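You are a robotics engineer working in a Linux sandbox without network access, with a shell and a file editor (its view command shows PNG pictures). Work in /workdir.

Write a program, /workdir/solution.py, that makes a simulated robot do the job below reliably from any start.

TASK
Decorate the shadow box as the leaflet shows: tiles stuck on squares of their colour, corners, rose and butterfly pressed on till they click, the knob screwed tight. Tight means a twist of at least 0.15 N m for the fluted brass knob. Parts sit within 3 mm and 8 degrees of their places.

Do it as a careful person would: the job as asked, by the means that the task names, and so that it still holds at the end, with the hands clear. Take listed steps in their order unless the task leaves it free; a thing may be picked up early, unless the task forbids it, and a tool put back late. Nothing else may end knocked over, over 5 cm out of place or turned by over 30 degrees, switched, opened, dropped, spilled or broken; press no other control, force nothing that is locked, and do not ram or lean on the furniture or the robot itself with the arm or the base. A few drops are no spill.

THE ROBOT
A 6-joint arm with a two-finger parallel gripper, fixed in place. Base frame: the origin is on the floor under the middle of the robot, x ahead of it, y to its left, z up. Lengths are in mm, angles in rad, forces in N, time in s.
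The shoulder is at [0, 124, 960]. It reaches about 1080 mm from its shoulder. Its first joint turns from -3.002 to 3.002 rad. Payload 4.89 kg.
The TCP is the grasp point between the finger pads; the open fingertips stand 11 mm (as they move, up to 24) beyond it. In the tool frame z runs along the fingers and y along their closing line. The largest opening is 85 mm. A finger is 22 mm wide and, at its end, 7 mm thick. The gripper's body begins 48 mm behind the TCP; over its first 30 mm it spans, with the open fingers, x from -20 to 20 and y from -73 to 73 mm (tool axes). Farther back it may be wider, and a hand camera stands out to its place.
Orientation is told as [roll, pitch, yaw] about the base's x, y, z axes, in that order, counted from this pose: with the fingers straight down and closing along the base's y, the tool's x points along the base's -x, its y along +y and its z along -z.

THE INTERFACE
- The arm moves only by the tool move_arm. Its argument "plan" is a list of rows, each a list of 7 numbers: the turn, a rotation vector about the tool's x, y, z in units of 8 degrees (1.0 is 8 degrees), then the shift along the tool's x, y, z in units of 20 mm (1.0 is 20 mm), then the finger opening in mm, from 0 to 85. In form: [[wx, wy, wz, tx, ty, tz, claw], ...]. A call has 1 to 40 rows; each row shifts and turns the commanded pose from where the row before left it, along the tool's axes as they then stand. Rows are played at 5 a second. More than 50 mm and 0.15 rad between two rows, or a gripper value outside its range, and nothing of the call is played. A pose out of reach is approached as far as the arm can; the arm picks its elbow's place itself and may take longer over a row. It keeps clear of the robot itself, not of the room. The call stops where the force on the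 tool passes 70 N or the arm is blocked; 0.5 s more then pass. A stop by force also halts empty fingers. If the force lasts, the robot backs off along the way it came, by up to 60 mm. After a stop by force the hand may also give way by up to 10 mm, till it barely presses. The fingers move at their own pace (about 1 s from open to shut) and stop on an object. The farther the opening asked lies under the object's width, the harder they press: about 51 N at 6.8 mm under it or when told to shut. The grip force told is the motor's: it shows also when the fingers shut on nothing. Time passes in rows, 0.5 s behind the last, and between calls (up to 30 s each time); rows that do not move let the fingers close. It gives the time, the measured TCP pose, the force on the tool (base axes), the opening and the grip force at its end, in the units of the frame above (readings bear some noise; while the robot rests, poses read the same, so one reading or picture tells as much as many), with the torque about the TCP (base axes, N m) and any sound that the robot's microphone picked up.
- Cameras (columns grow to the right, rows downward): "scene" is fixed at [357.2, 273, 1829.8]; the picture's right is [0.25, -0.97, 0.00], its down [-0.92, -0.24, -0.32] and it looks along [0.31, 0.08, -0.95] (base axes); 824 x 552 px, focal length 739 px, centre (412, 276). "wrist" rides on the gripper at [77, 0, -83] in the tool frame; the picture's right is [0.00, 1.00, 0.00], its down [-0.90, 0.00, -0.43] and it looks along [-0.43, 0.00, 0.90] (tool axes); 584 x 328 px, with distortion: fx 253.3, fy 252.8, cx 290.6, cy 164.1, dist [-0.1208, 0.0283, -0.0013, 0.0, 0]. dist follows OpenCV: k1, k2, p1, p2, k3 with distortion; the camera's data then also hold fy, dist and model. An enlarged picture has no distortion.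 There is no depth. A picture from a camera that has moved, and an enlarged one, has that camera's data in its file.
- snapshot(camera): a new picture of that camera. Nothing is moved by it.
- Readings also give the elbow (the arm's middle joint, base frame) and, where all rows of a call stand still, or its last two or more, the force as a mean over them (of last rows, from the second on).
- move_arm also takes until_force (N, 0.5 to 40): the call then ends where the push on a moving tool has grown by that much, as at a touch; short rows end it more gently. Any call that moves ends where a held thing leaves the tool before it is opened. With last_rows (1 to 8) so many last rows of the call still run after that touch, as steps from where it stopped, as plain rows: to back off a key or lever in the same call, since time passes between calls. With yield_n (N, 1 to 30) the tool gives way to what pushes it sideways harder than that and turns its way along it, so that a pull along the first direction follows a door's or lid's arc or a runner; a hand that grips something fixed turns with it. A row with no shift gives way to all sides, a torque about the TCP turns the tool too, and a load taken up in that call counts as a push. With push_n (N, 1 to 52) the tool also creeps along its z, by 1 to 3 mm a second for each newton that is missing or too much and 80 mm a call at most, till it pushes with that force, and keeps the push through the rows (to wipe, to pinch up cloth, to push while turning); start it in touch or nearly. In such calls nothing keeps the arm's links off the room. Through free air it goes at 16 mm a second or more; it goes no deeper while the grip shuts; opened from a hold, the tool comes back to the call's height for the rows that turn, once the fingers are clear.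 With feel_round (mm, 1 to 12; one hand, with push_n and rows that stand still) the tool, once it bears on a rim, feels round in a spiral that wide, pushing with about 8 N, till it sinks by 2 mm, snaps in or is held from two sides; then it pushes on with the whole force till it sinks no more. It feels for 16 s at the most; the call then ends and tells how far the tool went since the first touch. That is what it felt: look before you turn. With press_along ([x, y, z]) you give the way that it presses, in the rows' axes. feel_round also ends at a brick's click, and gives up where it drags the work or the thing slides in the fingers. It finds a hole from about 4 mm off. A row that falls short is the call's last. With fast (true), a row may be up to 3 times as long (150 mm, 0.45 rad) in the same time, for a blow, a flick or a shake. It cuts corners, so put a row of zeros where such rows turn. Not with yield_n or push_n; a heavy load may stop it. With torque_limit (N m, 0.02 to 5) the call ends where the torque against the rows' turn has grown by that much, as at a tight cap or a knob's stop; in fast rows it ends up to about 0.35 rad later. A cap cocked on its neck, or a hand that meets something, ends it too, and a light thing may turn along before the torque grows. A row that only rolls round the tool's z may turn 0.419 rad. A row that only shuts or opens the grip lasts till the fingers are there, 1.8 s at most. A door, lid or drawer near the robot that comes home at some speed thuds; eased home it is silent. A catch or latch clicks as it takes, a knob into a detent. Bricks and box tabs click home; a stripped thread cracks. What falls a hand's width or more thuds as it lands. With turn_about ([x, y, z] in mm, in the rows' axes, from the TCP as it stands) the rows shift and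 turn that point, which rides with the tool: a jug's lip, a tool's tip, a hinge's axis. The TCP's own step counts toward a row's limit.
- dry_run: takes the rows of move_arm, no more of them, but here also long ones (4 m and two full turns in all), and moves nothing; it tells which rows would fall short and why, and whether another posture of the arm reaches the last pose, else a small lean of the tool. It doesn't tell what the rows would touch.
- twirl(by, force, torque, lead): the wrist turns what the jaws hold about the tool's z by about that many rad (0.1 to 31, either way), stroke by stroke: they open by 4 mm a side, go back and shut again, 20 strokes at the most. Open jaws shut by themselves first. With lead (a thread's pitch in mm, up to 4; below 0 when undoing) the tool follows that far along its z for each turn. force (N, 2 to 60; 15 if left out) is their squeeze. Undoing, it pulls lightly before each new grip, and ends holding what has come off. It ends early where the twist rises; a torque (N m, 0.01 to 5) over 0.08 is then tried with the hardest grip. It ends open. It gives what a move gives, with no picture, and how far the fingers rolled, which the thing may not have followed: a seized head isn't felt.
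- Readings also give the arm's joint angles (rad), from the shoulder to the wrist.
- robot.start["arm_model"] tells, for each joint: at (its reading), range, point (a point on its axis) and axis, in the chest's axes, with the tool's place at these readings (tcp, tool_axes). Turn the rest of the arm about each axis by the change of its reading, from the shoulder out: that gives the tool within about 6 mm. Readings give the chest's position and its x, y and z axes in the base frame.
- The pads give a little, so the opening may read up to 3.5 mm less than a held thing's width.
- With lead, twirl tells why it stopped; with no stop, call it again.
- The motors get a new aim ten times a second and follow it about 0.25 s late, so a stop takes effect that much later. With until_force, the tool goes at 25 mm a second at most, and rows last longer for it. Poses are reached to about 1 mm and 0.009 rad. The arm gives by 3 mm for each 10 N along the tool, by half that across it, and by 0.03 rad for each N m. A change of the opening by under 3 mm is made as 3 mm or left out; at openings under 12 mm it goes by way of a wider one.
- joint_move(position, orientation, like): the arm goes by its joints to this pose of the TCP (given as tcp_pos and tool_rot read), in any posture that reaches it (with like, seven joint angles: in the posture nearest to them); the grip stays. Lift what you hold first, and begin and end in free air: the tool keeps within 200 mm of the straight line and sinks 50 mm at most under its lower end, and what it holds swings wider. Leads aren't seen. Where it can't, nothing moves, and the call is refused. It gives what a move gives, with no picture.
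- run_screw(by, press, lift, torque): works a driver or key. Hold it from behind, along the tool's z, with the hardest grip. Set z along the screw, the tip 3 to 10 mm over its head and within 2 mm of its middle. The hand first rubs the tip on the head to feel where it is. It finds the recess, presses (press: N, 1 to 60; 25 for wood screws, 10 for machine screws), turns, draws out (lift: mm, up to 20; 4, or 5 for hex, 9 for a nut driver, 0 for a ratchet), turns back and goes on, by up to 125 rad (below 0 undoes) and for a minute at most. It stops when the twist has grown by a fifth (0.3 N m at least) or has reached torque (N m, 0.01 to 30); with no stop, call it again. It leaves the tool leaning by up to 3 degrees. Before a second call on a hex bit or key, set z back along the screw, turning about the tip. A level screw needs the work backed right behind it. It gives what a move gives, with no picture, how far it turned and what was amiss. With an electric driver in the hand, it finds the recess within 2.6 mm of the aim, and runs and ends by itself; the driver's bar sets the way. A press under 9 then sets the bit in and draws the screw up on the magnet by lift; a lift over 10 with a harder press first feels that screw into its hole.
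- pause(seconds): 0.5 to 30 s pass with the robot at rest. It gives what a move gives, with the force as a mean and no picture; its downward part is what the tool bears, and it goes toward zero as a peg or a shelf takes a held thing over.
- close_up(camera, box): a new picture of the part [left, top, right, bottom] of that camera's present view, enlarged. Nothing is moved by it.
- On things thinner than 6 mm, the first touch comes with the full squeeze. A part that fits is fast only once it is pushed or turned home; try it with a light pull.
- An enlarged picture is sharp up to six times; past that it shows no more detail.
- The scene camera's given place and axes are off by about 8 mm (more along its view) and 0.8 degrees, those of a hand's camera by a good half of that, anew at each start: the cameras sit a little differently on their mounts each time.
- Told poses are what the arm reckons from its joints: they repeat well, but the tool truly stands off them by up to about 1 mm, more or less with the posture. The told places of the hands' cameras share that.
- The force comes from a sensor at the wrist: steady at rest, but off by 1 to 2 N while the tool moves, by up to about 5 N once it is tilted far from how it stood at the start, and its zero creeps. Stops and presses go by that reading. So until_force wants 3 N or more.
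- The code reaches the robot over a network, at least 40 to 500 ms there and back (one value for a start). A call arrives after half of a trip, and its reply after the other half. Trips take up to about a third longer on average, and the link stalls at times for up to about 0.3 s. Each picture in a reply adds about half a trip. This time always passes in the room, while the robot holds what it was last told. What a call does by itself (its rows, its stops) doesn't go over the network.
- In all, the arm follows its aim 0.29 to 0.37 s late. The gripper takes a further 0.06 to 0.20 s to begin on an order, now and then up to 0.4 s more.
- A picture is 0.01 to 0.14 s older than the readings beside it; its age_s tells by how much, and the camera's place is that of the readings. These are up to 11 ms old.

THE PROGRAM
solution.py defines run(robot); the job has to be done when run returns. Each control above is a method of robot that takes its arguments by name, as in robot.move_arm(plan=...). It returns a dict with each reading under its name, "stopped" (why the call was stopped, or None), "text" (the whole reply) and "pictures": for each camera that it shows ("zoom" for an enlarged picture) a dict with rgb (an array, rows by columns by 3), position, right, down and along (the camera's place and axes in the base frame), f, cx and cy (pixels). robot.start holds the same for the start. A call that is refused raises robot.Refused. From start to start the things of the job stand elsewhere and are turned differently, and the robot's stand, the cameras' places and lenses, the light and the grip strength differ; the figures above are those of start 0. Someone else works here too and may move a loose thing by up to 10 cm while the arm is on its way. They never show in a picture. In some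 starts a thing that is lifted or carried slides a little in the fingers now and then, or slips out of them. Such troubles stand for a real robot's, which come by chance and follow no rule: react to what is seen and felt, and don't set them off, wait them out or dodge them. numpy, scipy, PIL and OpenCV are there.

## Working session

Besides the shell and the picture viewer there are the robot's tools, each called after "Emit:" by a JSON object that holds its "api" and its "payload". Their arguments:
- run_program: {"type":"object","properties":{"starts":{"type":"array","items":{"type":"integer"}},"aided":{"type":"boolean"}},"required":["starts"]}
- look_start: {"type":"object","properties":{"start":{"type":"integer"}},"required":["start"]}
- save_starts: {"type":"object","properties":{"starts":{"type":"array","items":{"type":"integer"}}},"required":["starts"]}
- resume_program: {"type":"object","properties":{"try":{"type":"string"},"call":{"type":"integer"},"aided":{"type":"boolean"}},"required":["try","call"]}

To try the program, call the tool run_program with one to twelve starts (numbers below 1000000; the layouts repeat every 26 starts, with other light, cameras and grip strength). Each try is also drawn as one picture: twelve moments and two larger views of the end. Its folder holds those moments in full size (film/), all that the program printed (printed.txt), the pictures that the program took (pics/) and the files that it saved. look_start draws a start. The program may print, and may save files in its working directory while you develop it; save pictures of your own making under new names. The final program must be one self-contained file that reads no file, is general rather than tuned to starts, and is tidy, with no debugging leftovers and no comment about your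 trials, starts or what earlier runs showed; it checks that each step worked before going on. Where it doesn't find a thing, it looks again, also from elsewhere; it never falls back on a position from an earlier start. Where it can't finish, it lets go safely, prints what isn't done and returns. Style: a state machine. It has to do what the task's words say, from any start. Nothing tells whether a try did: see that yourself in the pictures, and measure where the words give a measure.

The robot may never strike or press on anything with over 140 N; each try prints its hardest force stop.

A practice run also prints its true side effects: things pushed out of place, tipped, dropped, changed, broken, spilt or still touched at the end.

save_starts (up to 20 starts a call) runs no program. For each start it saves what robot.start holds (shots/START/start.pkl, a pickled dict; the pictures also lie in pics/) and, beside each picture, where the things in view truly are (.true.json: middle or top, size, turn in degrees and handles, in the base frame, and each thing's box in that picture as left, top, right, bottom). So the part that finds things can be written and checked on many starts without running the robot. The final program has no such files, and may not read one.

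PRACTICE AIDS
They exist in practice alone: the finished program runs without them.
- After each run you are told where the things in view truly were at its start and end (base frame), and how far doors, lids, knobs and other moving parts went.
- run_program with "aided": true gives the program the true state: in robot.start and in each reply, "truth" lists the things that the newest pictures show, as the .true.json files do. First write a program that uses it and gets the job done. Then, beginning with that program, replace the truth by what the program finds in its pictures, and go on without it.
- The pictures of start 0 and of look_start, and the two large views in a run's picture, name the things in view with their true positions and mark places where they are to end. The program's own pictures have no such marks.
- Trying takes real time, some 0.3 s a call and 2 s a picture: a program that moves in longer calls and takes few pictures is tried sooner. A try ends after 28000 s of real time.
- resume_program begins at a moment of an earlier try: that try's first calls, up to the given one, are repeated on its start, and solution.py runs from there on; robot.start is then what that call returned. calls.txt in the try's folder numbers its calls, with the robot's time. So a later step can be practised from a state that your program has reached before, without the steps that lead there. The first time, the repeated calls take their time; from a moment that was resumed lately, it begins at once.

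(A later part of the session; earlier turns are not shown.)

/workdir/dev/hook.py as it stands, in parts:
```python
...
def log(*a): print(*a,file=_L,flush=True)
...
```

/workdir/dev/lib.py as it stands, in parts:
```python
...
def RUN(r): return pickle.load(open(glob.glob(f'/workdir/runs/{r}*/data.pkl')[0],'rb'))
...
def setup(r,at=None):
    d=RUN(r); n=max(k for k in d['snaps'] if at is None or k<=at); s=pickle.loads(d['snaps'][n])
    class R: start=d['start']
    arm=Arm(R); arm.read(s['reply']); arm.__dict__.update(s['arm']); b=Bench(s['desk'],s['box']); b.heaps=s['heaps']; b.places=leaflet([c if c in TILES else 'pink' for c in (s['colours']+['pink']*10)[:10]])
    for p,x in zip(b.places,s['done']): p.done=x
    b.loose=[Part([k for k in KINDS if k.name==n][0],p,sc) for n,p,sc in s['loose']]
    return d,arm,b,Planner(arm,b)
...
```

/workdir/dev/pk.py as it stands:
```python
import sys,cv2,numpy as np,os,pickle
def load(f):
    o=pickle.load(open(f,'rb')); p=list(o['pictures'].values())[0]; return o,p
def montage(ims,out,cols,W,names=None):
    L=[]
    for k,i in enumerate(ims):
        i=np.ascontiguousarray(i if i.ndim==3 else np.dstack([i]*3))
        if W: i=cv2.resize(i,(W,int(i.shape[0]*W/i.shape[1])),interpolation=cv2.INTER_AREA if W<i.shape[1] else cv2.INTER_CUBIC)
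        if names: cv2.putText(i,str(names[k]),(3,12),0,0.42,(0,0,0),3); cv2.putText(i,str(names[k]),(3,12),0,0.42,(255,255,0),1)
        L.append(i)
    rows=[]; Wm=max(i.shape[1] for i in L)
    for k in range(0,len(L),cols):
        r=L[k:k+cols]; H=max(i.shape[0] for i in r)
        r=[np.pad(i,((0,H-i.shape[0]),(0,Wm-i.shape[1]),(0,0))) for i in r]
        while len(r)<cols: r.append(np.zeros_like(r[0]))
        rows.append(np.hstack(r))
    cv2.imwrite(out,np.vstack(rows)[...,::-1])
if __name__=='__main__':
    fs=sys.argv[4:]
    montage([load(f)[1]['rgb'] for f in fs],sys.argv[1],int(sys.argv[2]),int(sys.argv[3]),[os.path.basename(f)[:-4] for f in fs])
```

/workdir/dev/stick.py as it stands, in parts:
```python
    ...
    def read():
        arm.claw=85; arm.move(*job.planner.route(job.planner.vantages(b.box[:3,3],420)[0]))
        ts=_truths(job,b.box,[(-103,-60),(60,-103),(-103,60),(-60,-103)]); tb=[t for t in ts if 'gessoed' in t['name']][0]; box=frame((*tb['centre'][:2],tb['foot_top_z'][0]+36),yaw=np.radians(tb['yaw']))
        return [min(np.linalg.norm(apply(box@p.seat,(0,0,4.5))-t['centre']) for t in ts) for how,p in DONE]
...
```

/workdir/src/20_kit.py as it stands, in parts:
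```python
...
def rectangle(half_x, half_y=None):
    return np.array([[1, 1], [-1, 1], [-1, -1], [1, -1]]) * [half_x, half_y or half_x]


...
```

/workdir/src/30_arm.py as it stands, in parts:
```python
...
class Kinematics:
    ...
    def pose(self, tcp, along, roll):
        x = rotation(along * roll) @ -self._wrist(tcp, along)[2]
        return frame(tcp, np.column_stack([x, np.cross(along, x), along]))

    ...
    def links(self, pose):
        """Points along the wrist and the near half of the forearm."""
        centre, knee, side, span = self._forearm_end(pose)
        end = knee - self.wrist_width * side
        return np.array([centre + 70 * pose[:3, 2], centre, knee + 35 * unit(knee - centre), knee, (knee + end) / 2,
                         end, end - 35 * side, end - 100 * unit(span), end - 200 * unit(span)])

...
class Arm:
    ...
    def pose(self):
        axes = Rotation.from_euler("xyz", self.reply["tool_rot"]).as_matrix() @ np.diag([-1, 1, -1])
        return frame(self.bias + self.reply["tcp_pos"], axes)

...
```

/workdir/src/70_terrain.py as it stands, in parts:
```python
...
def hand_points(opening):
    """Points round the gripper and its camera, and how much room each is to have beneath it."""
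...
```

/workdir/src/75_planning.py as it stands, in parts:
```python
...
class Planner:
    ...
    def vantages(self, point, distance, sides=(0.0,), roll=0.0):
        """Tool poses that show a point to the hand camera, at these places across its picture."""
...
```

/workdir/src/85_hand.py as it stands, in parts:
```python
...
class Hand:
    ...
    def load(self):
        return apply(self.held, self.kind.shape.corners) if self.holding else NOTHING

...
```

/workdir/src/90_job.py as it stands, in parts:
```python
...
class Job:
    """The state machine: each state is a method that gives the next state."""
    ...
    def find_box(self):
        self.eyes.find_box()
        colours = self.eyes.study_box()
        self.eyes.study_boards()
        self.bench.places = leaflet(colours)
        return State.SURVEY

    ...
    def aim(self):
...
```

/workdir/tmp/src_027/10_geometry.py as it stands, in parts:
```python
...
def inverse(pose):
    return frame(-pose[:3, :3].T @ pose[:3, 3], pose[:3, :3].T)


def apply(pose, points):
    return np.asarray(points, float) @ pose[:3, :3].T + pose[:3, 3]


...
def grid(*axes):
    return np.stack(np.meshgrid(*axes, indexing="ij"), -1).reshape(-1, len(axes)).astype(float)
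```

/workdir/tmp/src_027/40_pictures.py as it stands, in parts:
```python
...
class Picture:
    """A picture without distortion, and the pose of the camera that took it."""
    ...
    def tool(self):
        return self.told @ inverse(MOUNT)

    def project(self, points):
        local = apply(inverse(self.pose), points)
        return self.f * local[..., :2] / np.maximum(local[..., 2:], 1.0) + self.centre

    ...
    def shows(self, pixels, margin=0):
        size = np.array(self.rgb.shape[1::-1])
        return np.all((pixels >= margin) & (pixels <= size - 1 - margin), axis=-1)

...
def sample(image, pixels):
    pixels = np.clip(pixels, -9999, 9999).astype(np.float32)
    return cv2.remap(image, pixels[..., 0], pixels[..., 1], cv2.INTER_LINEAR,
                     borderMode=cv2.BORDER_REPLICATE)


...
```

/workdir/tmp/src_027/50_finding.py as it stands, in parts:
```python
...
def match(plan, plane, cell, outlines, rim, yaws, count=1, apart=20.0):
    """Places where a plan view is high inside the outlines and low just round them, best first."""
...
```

View /workdir/runs/035_start184/film.png

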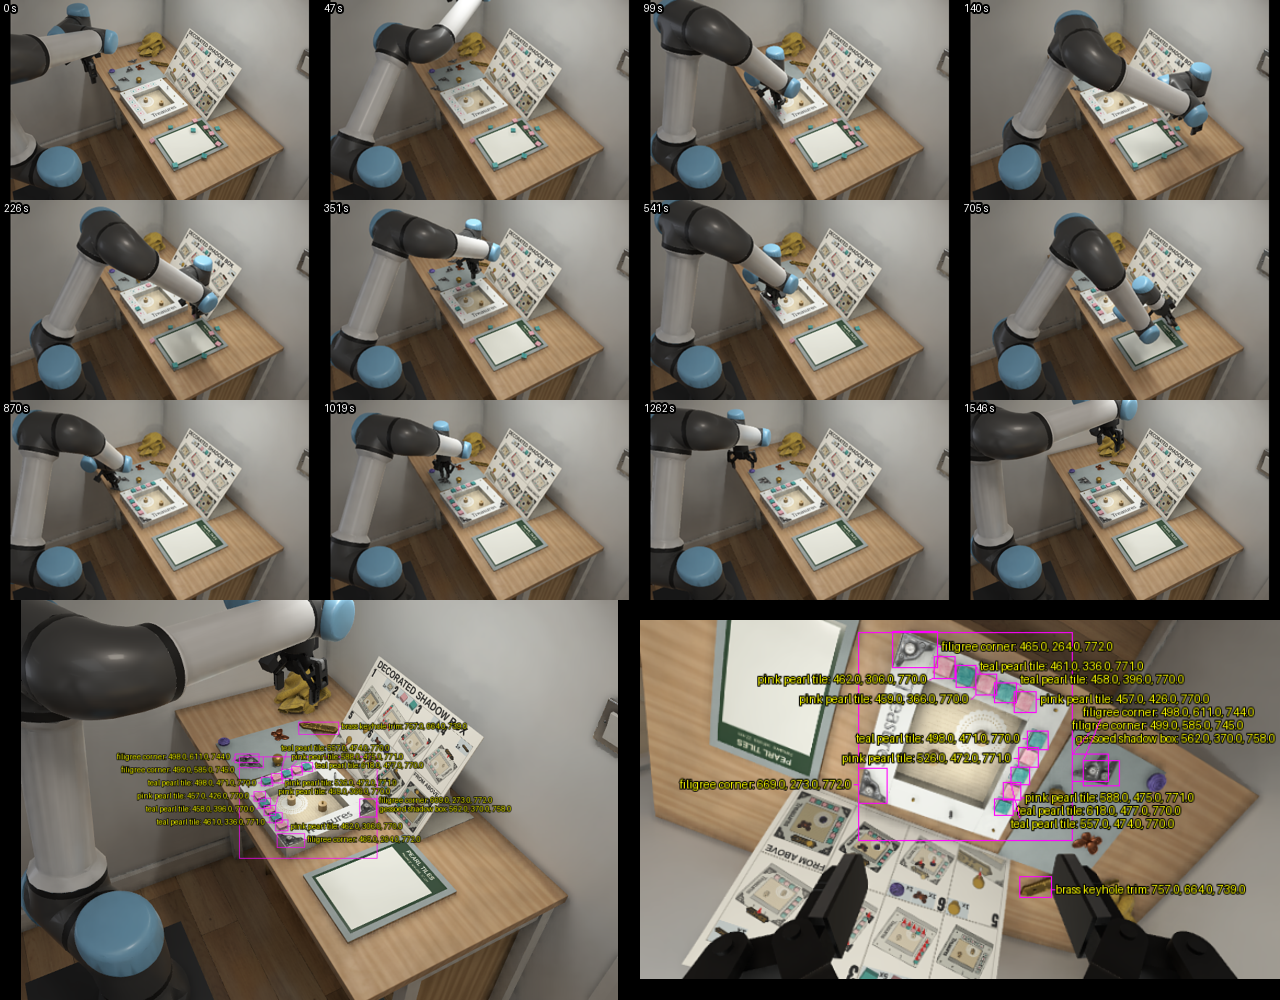

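```bash
cd /workdir; cat > dev/t31.py <<'E'
exec(open('/workdir/dev/lib.py').read())
for at,turn in ((712,0),(725,0)):
    d,arm,b,pl=setup('035_start184',at); arm.claw=85
    part=[p for p in b.loose if apply(inverse(b.desk),p.pose[:3,3])[0]>300][0]
    point=apply(part.pose,part.kind.shape.middle)
    tools=pl.vantages(point,205+part.kind.shape.radius,(-0.5,0.5),turn)
    tools.sort(key=lambda tool: np.linalg.norm(tool[:3, 3] - arm.aim[:3, 3]))
    for t in tools:
        l=inverse(b.desk)@t; hp=apply(l,hand_points(85)[0]); lk=apply(inverse(b.desk),arm.kinematics.links(t))
        print(at,'tcp',l[:3,3],'z',t[2,3],'along',l[:3,2],'hand min',hp.min(0),'max',hp.max(0),'links max',lk.max(0))
print(b.desk)
for f in sorted(glob.glob('shots/*/pics/*scene*.true.json'))[:3]:
    j=json.load(open(f)); print(f,[ (t['name']) for t in (j if isinstance(j,list) else j.get('things',j))])
E
python dev/t31.py; ls shots | head -40; ls shots/2 shots/2/pics
```

```text
712 tcp [ 335.93 -260.75  230.37] z 959.9255970833588 along [ 0.64  0.07 -0.76] hand min [ 229.57 -377.29  188.93] max [ 382.03 -189.84  353.57] links max [ 225.81 -269.28  415.51]
712 tcp [ 167.36 -256.49   89.73] z 819.2897889875074 along [ 0.64  0.07 -0.76] hand min [  61.01 -373.03   48.29] max [ 213.46 -185.58  212.93] links max [  57.25 -262.9   274.87]
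725 tcp [ 182.38 -225.03  118.11] z 847.666915980631 along [ 0.56  0.05 -0.83] hand min [  76.59 -330.65   81.24] max [ 230.54 -158.26  257.68] links max [  85.69 -233.8   317.89]
725 tcp [ 349.85 -317.34  226.02] z 955.5741472764532 along [ 0.56  0.05 -0.83] hand min [ 244.06 -422.95  189.15] max [ 398.02 -250.56  365.59] links max [ 253.16 -313.11  425.8 ]
[[  1.     0.     0.   590.03]
 [ -0.     1.     0.   349.24]
 [  0.     0.     1.   729.56]
 [  0.     0.     0.     1.  ]]
shots/0/pics/000_scene.true.json ['gessoed shadow box', 'teal pearl tile', 'pink pearl tile', 'teal pearl tile', 'pink pearl tile', 'teal pearl tile', 'pink pearl tile', 'teal pearl tile', 'pink pearl tile', 'teal pearl tile', 'pink pearl tile', 'filigree corner', 'filigree corner', 'filigree corner', 'filigree corner', 'brass keyhole trim']
shots/1/pics/000_scene.true.json ['gessoed shadow box', 'teal pearl tile', 'pink pearl tile', 'teal pearl tile', 'pink pearl tile', 'teal pearl tile', 'pink pearl tile', 'teal pearl tile', 'pink pearl tile', 'teal pearl tile', 'pink pearl tile', 'filigree corner', 'filigree corner', 'filigree corner', 'filigree corner', 'brass keyhole trim']
shots/10/pics/000_scene.true.json ['gessoed shadow box', 'teal pearl tile', 'pink pearl tile', 'teal pearl tile', 'pink pearl tile', 'teal pearl tile', 'pink pearl tile', 'teal pearl tile', 'pink pearl tile', 'teal pearl tile', 'pink pearl tile', 'filigree corner', 'filigree corner', 'filigree corner', 'filigree corner', 'brass keyhole trim']
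0
1
10
11
12
13
14
15
16
17
18
19
2
20
21
22
23
24
25
3
4
5
6
7
8
9
shots/2:
pics
start.pkl

shots/2/pics:
000_scene.json
000_scene.png
000_scene.true.json
000_wrist.json
000_wrist.png
000_wrist.true.json
```

```bash
cd /workdir; cat > dev/t32.py <<'E'
exec(open('/workdir/dev/lib.py').read())
ims=[];names=[];P=[]
for s in range(26):
    st=pickle.load(open(f'shots/{s}/start.pkl','rb'))
    class R:
        start=st
        def snapshot(self,camera): return st
    j=Job(R()); j.eyes.find_box(); desk=j.bench.desk
    T=json.load(open(f'shots/{s}/pics/000_scene.true.json')); T=T if isinstance(T,list) else T['things']
    P+= [apply(inverse(desk),t['centre']) for t in T if 'box' not in t['name']]
    p=Picture(st['pictures']['scene']); xs=np.arange(450,-260,-4); ys=np.arange(750,-750,-4)
    px=p.project(apply(desk,grid(xs,ys,[0]))).reshape(len(xs),len(ys),2)
    im=np.uint8(np.clip(sample(p.rgb,px)*p.shows(px)[...,None]*1.2,0,255)).copy()
    cv2.rectangle(im,((750-600)//4,(450-400)//4),((750+500)//4,(450+190)//4),(255,0,0),1)
    cv2.rectangle(im,((750-540)//4,(450-330)//4),((750+500)//4,(450+190)//4),(0,255,0),1)
    ims.append(im); names.append(str(s))
P=np.array(P); print(P.min(0),P.max(0))
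montage(ims[:24],'tmp/a.png',4,0,names)
E
python dev/t32.py
```

```text
[-173.62 -421.63    4.  ] [213.3  467.68  16.  ]
```

View /workdir/tmp/a.png

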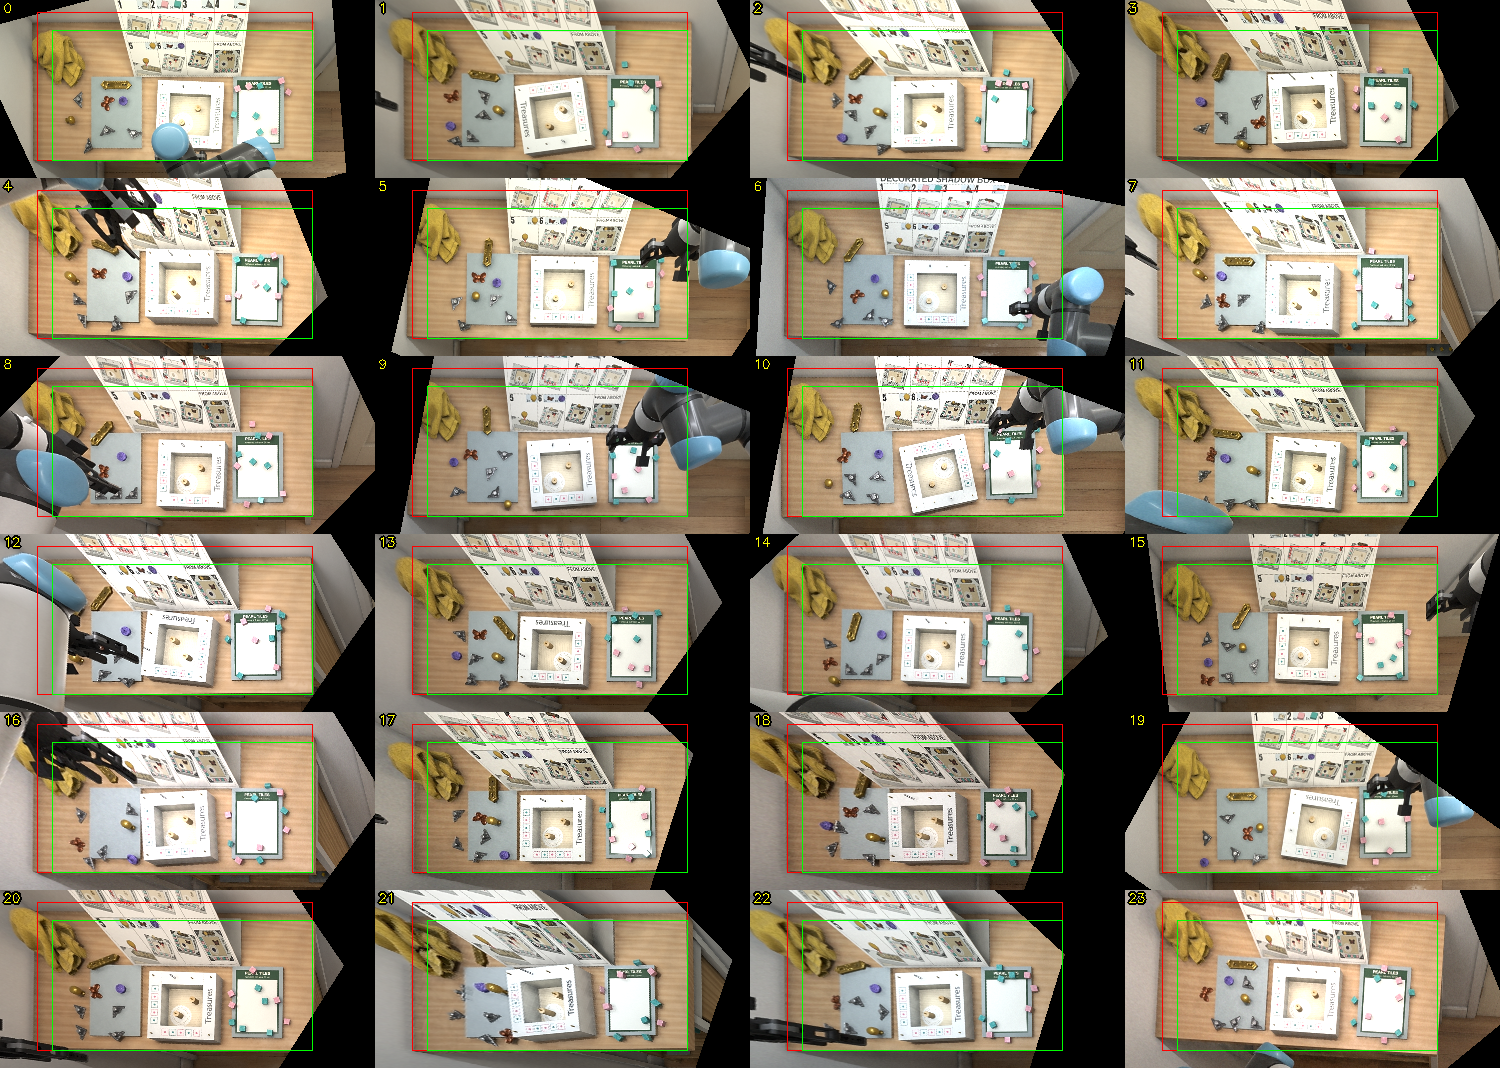

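```bash
cd /workdir; cat dev/stick.py; cat runs/036_start239/printed.txt | cut -c1-250; grep -h "TILE_SHAPE\|took\|SCORE\|!!" runs/036_start239/log.txt | sed 's/  */ /g' | cut -c1-170
```

```text
CAP=3000
_survey=Job.survey
def _s(j):
    r=_survey(j); b=j.bench
    b.places=b.places[:10]
    return r
Job.survey=_s
TREAT=[('tip',f) for f in (3,5,2,7.5,3,5,2,7.5,3,5)]; DONE=[]
def _tip(j):
    arm=j.arm; arm.grip(0)
    axes=swing(arm.aim[:3,2],-UP)@arm.aim[:3,:3]; tool=frame(apply(j.seat,(9+tip_length(0))*UP),axes)
    arm.approach(shifted(tool,10*UP)); arm.approach(shifted(tool,2*UP)); arm.rest(); arm.tare()
def _to(arm,f):
    for k in range(20):
        if arm.force[2]>f-1: break
        arm.play([shifted(arm.aim,-(0.35 if f<9 else 1.5)*UP)]*3)
def _f(j):
    h=j.hand; arm=j.arm; how,f=TREAT[len(DONE)%10]; note=''
    if how=='gripped':
        h.set_tile(j.seat); arm.bear(f); arm.play([shifted(arm.aim,1.5*arm.pose[:3,1]*[1,1,0])]*3); arm.bear(4)
    else:
        tool=j.seat@inverse(h.held); arm.approach(shifted(tool,18*UP)); arm.settle(shifted(tool,2*UP))
    y=arm.pose[:3,1]*[1,1,0]; j.part.pose=j.seat
    if how=='side':
        arm.grip(28); b=arm.aim
        for d in (3,3.6,4.2,4.8,0,-1.5,-2.2,-2.9,-3.5,0): arm.play([shifted(b,d*y)]*6)
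    h.let_go(20)
    if how in('tip','down','shove'):
        _tip(j); _to(arm,f); arm.rest(4)
        if how=='down': arm.bear(5); arm.rest(4)
        if how=='shove': arm.play([shifted(arm.aim,1.5*y)]*3)
        note='[%.1f/%.1f]'%(arm.force[2],np.linalg.norm(arm.force[:2]))
        arm.move(shifted(arm.aim,30*UP),step=5)
    arm.grip(70); DONE.append((note,j.place)); j.place.done=True; j.effort=0
    return State.CHOOSE
Job.fasten=_f
def _score(job):
    b=job.bench; arm=job.arm; K=arm.kinematics; box=b.box
    def read():
        arm.claw=85; arm.move(*job.planner.route(job.planner.vantages(b.box[:3,3],420)[0]))
        ts=_truths(job,b.box,[(-103,-60),(60,-103),(-103,60),(-60,-103)]); tb=[t for t in ts if 'gessoed' in t['name']][0]; box=frame((*tb['centre'][:2],tb['foot_top_z'][0]+36),yaw=np.radians(tb['yaw']))
        return [min(np.linalg.norm(apply(box@p.seat,(0,0,4.5))-t['centre']) for t in ts) for how,p in DONE]
    before=read()
    tool=min([box@frame((103,0,5),rotation(UP*(k+.5)*np.pi)@np.diag([-1,1,-1])) for k in range(2)],key=lambda t:abs(K.roll(t)))
    arm.claw=70; job.hand.carry(shifted(tool,60*UP)); arm.move(tool,step=10); arm.grip(30); held=inverse(tool)@box
    up=shifted(box,170*UP-130*b.desk[:3,0]); arm.move(shifted(tool,60*UP),up@inverse(held),step=10)
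    arm.play([up@frame(axes=rotation(unit([1,-1,0])*np.radians(a)))@inverse(held) for a in [*range(0,51,3),*[51]*6,*range(51,-1,-3)]])
    arm.move(shifted(tool,60*UP),shifted(tool,15*UP),step=10); arm.feel(-25*UP,8); arm.grip(70); arm.move(shifted(tool,60*UP))
    print('TILT',' '.join('%s:%.0f>%.0f'%(how,x,y) for (how,p),x,y in zip(DONE,before,read())))
FASTEN: the arm did not get there (stopped in row 1: the held thing left the tool; the commanded pose is now the measured one)
The box is decorated.
TILT [2.4/0.6]:1>1 [4.3/1.0]:1>1 [1.5/0.2]:1>1 [5.1/0.8]:2>2 [2.3/0.5]:1>1 [4.4/0.7]:2>1 [2.6/0.4]:3>3 [4.8/0.5]:2>2 [2.8/0.3]:3>3 [5.1/0.4]:2>3
 took w 22.0 [ 0.57 0. 25.55]
 fit[4] #41 TILE_SHAPE agree 1.00 d(tool) [ 0.4 -0. -0. ] [ 0. -0. 0.] | truth d [-0.72 0.05 -0.92] yaw -0.1 tilt 0
 fit[5] #41 TILE_SHAPE agree 1.00 d(tool) [-0.18 -0. 0.79] [-0. 0. -0.] | truth d [-0.14 0.05 -1.71] yaw -0.1 tilt 0
 took w 22.0 [ 0.29 0. 26.17]
 fit[10] #89 TILE_SHAPE agree 0.99 d(tool) [0.06 0. 0. ] [ 0. -0. -0.] | truth d [-0.78 -0.25 -0.67] yaw -89.9 tilt 0
 fit[11] #89 TILE_SHAPE agree 1.00 d(tool) [-0.82 0. 1.19] [ 0. -0. -0.] | truth d [ 0.1 -0.25 -1.86] yaw -89.9 tilt 0
 took w 22.0 [ 0.74 0. 25.78]
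 fit[16] #139 TILE_SHAPE agree 1.00 d(tool) [ 0.18 0. -0. ] [ 0. -0. 0.] | truth d [-1.52 -0.11 -0.6 ] yaw -0.3 tilt 0
 fit[17] #139 TILE_SHAPE agree 1.00 d(tool) [-1.07 -0.01 1.78] [ 0. -0. 0.] | truth d [-0.27 -0.12 -2.38] yaw -0.3 tilt 0
 took w 22.0 [ 0.32 0. 25.69]
 fit[22] #187 TILE_SHAPE agree 1.00 d(tool) [ 0.34 0. -0. ] [-0. 0. -0.] | truth d [-0.99 0.23 -0.46] yaw 90.0 tilt 0
 fit[23] #187 TILE_SHAPE agree 1.00 d(tool) [-0.15 0. 0.66] [-0. 0. -0.] | truth d [-0.5 0.23 -1.12] yaw 90.0 tilt 0
 took w 22.0 [ 0.22 0. 25.74]
 fit[28] #240 TILE_SHAPE agree 0.96 d(tool) [2.2 0. 0. ] [-0. -0. 0.] | truth d [-0.86 0.34 -0.79] yaw 90.4 tilt 2
 fit[29] #240 TILE_SHAPE agree 0.95 d(tool) [ 1.53 -0. 0.96] [-0. -0. 0.] | truth d [-0.2 0.34 -1.74] yaw 90.4 tilt 2
 took w 22.0 [ 0.4 0. 25.6]
 fit[34] #287 TILE_SHAPE agree 1.00 d(tool) [ 0.45 -0. -0. ] [-0. -0. 0.] | truth d [-0.68 0.36 -1.64] yaw -179.9 tilt 0
 fit[35] #287 TILE_SHAPE agree 1.00 d(tool) [-0.49 -0.01 1.28] [-0. -0. 0.] | truth d [ 0.26 0.36 -2.93] yaw -179.9 tilt 0
 took w 22.0 [-1.23 0. 26.81]
 fit[40] #337 TILE_SHAPE agree 0.91 d(tool) [3.56 0. 0.3 ] [-0. -0. 0.] | truth d [-1.45 0.74 -1.41] yaw -0.0 tilt 3
 fit[41] #337 TILE_SHAPE agree 0.91 d(tool) [ 3.43 -0. 0.47] [-0. -0. 0.] | truth d [-1.45 0.85 -1.59] yaw -0.0 tilt 3
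 took w 22.0 [ 0.2 0. 25.21]
 fit[46] #386 TILE_SHAPE agree 1.00 d(tool) [-0.05 0. -0. ] [ 0. 0. -0.] | truth d [-1.45 -0.65 -0.56] yaw -0.5 tilt 0
 fit[47] #386 TILE_SHAPE agree 1.00 d(tool) [-1.05 -0.01 1.37] [ 0. 0. -0.] | truth d [-0.45 -0.64 -1.93] yaw -0.5 tilt 0
 took w 22.0 [ 0.43 0. 25.32]
 fit[52] #442 TILE_SHAPE agree 0.99 d(tool) [ 0.21 0. -0. ] [-0. 0. -0.] | truth d [-1.47 -0.17 -0.88] yaw 90.1 tilt 3
 fit[53] #442 TILE_SHAPE agree 1.00 d(tool) [-0.42 -0. 0.86] [-0. 0. -0.] | truth d [-1.47 0.46 -1.74] yaw 90.1 tilt 3
 took w 22.0 [-0.38 0. 25.71]
 fit[58] #504 TILE_SHAPE agree 1.00 d(tool) [ 0.73 0. -0. ] [0. 0. 0.] | truth d [-0.79 0.21 -0.23] yaw -179.1 tilt 0
 fit[59] #504 TILE_SHAPE agree 1.00 d(tool) [0.07 0. 0.88] [0. 0. 0.] | truth d [-0.78 0.87 -1.11] yaw -179.1 tilt 0
 took w 22.0 [ 0.05 0. 25.66]
 fit[64] #533 TILE_SHAPE agree 0.96 d(tool) [2.44 0. 0. ] [-0. -0. 0.] | truth d [-1.22 -0.4 0.08] yaw 90.1 tilt 0
 fit[65] #533 TILE_SHAPE agree 0.96 d(tool) [ 1.47 -0.01 1.37] [ 0. 0. -0.] | truth d [-1.22 0.57 -1.29] yaw 90.1 tilt 0
```

```bash
cd /workdir; cat runs/035_start187/printed.txt | cut -c1-250; grep -h "LOCATE\|put_on\|bear 3.5\|press_on\|!!\|BOX_TOP agree 0.[0-4]" runs/035_start187/log.txt | sed 's/  */ /g' | cut -c1-120 | head -56
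```

```text
The box is decorated.
SCORE ok
PULL corn -3.1 corn -2.5 corn -3.6 corn -3.3 butt -3.2 rose -3.2
TILT [13, 2, 0, 0, 0, 0, 0, 0, 11, 1]
LOCATE #25 teal tile
 fit[2] #39 BOX_TOP agree 0.02 d(tool) [0.14 0.15 0. ] [-0. -0. 0.1] 
 put_on [ 0.09 0.42 -0.36] F [-1.18 -0.1 5.45]
 bear 3.5 [ 0.25 -0.99 2.98] z 799.0
 press_on -0.04
LOCATE #64 teal tile
 put_on [0.52 0.03 0.39] F [-0.15 -0.77 4.63]
 bear 3.5 [-0.16 0.53 2.85] z 799.2
 press_on 0.15
LOCATE #104 pink tile
 put_on [0.26 0.14 1.2 ] F [-1.75 -0.33 6.51]
 bear 3.5 [-0.54 -0.51 2.39] z 799.2
 press_on 0.17
LOCATE #145 teal tile
 put_on [-0.11 -0.29 0.62] F [-0.7 -0.58 4.6 ]
 bear 3.5 [ 0.29 -0.08 3.24] z 799.1
 press_on 0.03
LOCATE #186 teal tile
 put_on [0.4 0.33 0.68] F [-1.04 -0.31 5.1 ]
 bear 3.5 [-0.29 -0.51 3.16] z 799.1
 press_on 0.03
LOCATE #227 pink tile
 put_on [0.62 0.1 2.83] F [-1.53 -1.15 6.67]
 put_on [0.11 0.44 2.73] F [-0.98 -0.12 4.65]
 bear 3.5 [-0.08 0.02 2.32] z 799.3
 press_on 0.22
LOCATE #282 pink tile
 put_on [ 0.17 -0.04 2.42] F [-1.17 -1.2 4.6 ]
 put_on [-0.3 -0.4 1.97] F [-1.38 -0.52 4.8 ]
 bear 3.5 [-0.65 0.14 2.23] z 799.1
 press_on 0.04
LOCATE #326 pink tile
 put_on [ 0.32 -0.16 -0.35] F [-0.88 -1.05 4.64]
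 bear 3.5 [-0.12 -0.64 3.01] z 799.1
 press_on 0.04
LOCATE #365 teal tile
 put_on [-0.14 -0.17 0.2 ] F [-1.41 -0.53 4.54]
 bear 3.5 [-0.32 -0.66 2.71] z 799.3
 press_on 0.23
LOCATE #410 pink tile
 put_on [-0.1 -0.01 0.82] F [-1.26 -0.49 6.1 ]
 bear 3.5 [ 0.32 -0.71 2.3 ] z 798.8
 press_on -0.23
LOCATE #449 corner
 put_on [-0.07 -0.03 1.9 ] F [-1.07 -0.64 6. ]
LOCATE #488 corner
LOCATE #505 corner
 put_on [0.71 0.18 1.58] F [-0.99 -0.47 4.72]
LOCATE #536 corner
 put_on [0.08 0.11 1.29] F [-0.13 0.53 4.62]
LOCATE #575 corner
 put_on [ 0.01 -0.29 2.33] F [-1. -0.62 5.01]
LOCATE #612 keyhole trim
LOCATE #629 keyhole trim
 put_on [ 0.64 -0.09 0.11] F [-0.51 -1.06 6.39]
LOCATE #655 knob
```

```bash
cd /workdir; grep SCORE runs/035_start187/log.txt | cut -c1-200; cat > dev/t33.py <<'E'
exec(open('/workdir/dev/lib.py').read())
import re
for f in sorted(glob.glob('runs/03[345]*/log.txt')):
    r=f.split('/')[1]; L=open(f).read().split('\n'); d=RUN(r); snaps={k:pickle.loads(v)['done'] for k,v in d['snaps'].items()}; ks=sorted(snaps)
    out=[]; n=0
    for l in L:
        m=re.match(r'LOCATE #(\d+) (.*)',l)
        if m: at=int(m[1]); kind=m[2]; n=0
        if 'put_on' in l and 'tile' in kind:
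            n+=1
            if n==2:
                nx=[k for k in ks if k>at][0]; a=max(k for k in ks if k<=at)
                out.append([i for i in range(10) if snaps[nx][i] and not snaps[a][i]])
    print(r,out,[l.strip()[:120] for l in open(f.replace('log','printed')) if 'TILT' in l])
E
python dev/t33.py
```

```text
SCORE teal 0.6/-0/0 pink 1.6/-0/0 teal 0.9/-0/0 pink 0.9/-0/0 teal 0.9/1/0 pink 0.6/-0/0 teal 1.3/-0/0 pink 0.6/-0/0 teal 0.9/-0/0 pink 0.9/-0/0 corn 1.2/-1/0 corn 0.9/-0/0 corn 0.6/4/0 corn 0.6/1/0 k
033_start142 [] ['TILT tip[4.8/0.8]:1>1 shove[16.0/5.8]:1>29 side:1>28 tip[7.3/1.9]:1>1 down[4.7/1.9]:1>1 tip[2.9/0.5]:1>2 tip[2.4/0.5]:1>']
033_start169 [] ['TILT tip[5.5/1.1]:1>2 shove[15.1/3.5]:1>29 side:1>1 tip[7.1/1.4]:1>1 down[4.7/1.6]:1>30 tip[2.7/0.2]:1>1 tip[1.1/0.0]:1>']
033_start175 [] ['TILT tip[5.7/0.9]:1>1 shove[17.3/6.5]:1>1 side:1>30 tip[8.5/2.1]:1>1 down[4.9/1.9]:1>1 tip[2.3/0.3]:1>1 tip[1.7/0.4]:1>1']
033_start194 [] []
033_start195 [] ['TILT tip[5.5/1.0]:1>4 shove[15.2/3.0]:2>62 side:1>33 tip[7.9/1.7]:2>8 down[6.4/1.3]:1>9 tip[2.4/0.8]:1>9 tip[2.2/0.5]:1>']
033_start201 [] ['TILT tip[5.4/0.4]:1>1 shove[15.1/5.9]:1>30 side:1>29 tip[8.1/1.7]:1>1 down[5.6/3.0]:1>1 tip[2.5/0.7]:1>2 tip[2.1/0.2]:1>']
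034_start142 [] ['TILT shove[16.8/5.9]:1>1 gripped:1>1 shove[17.6/5.6]:1>1 gripped:1>1 shove[15.0/6.6]:1>1 gripped:1>1 shove[18.9/7.0]:1>1']
034_start169 [] ['TILT shove[15.8/3.9]:1>2 gripped:1>1 shove[15.2/3.9]:1>1 gripped:1>2 shove[14.2/3.3]:2>2 gripped:1>1 shove[13.7/2.9]:1>1']
034_start175 [] ['TILT shove[17.9/3.7]:1>1 gripped:1>1 shove[17.8/7.3]:2>1 gripped:1>2 shove[19.6/6.4]:2>1 gripped:1>1 shove[16.5/2.1]:1>1']
034_start201 [] ['TILT shove[17.6/8.6]:1>1 gripped:2>1 shove[18.6/5.9]:1>1 gripped:1>1 shove[19.1/7.2]:1>1 gripped:1>1 shove[13.6/1.4]:2>1']
035_start181 [] ['TILT [1, 1, 1, 1, 2, 1, 2, 2, 1, 1]']
035_start182 [[2], [1]] []
035_start184 [[1]] []
035_start185 [[8]] ['TILT [1, 1, 1, 1, 1, 2, 1, 1, 2, 1]']
035_start186 [] []
035_start187 [[1], [5]] ['TILT [13, 2, 0, 0, 0, 0, 0, 0, 11, 1]']
035_start188 [] []
035_start189 [] ['TILT [1, 1, 1, 1, 1, 1, 1, 1, 1, 2]']
035_start190 [] ['TILT [3, 2, 2, 1, 1, 2, 2, 2, 1, 2]']
035_start191 [[0], [5]] []
035_start192 [] []
035_start196 [] []
```

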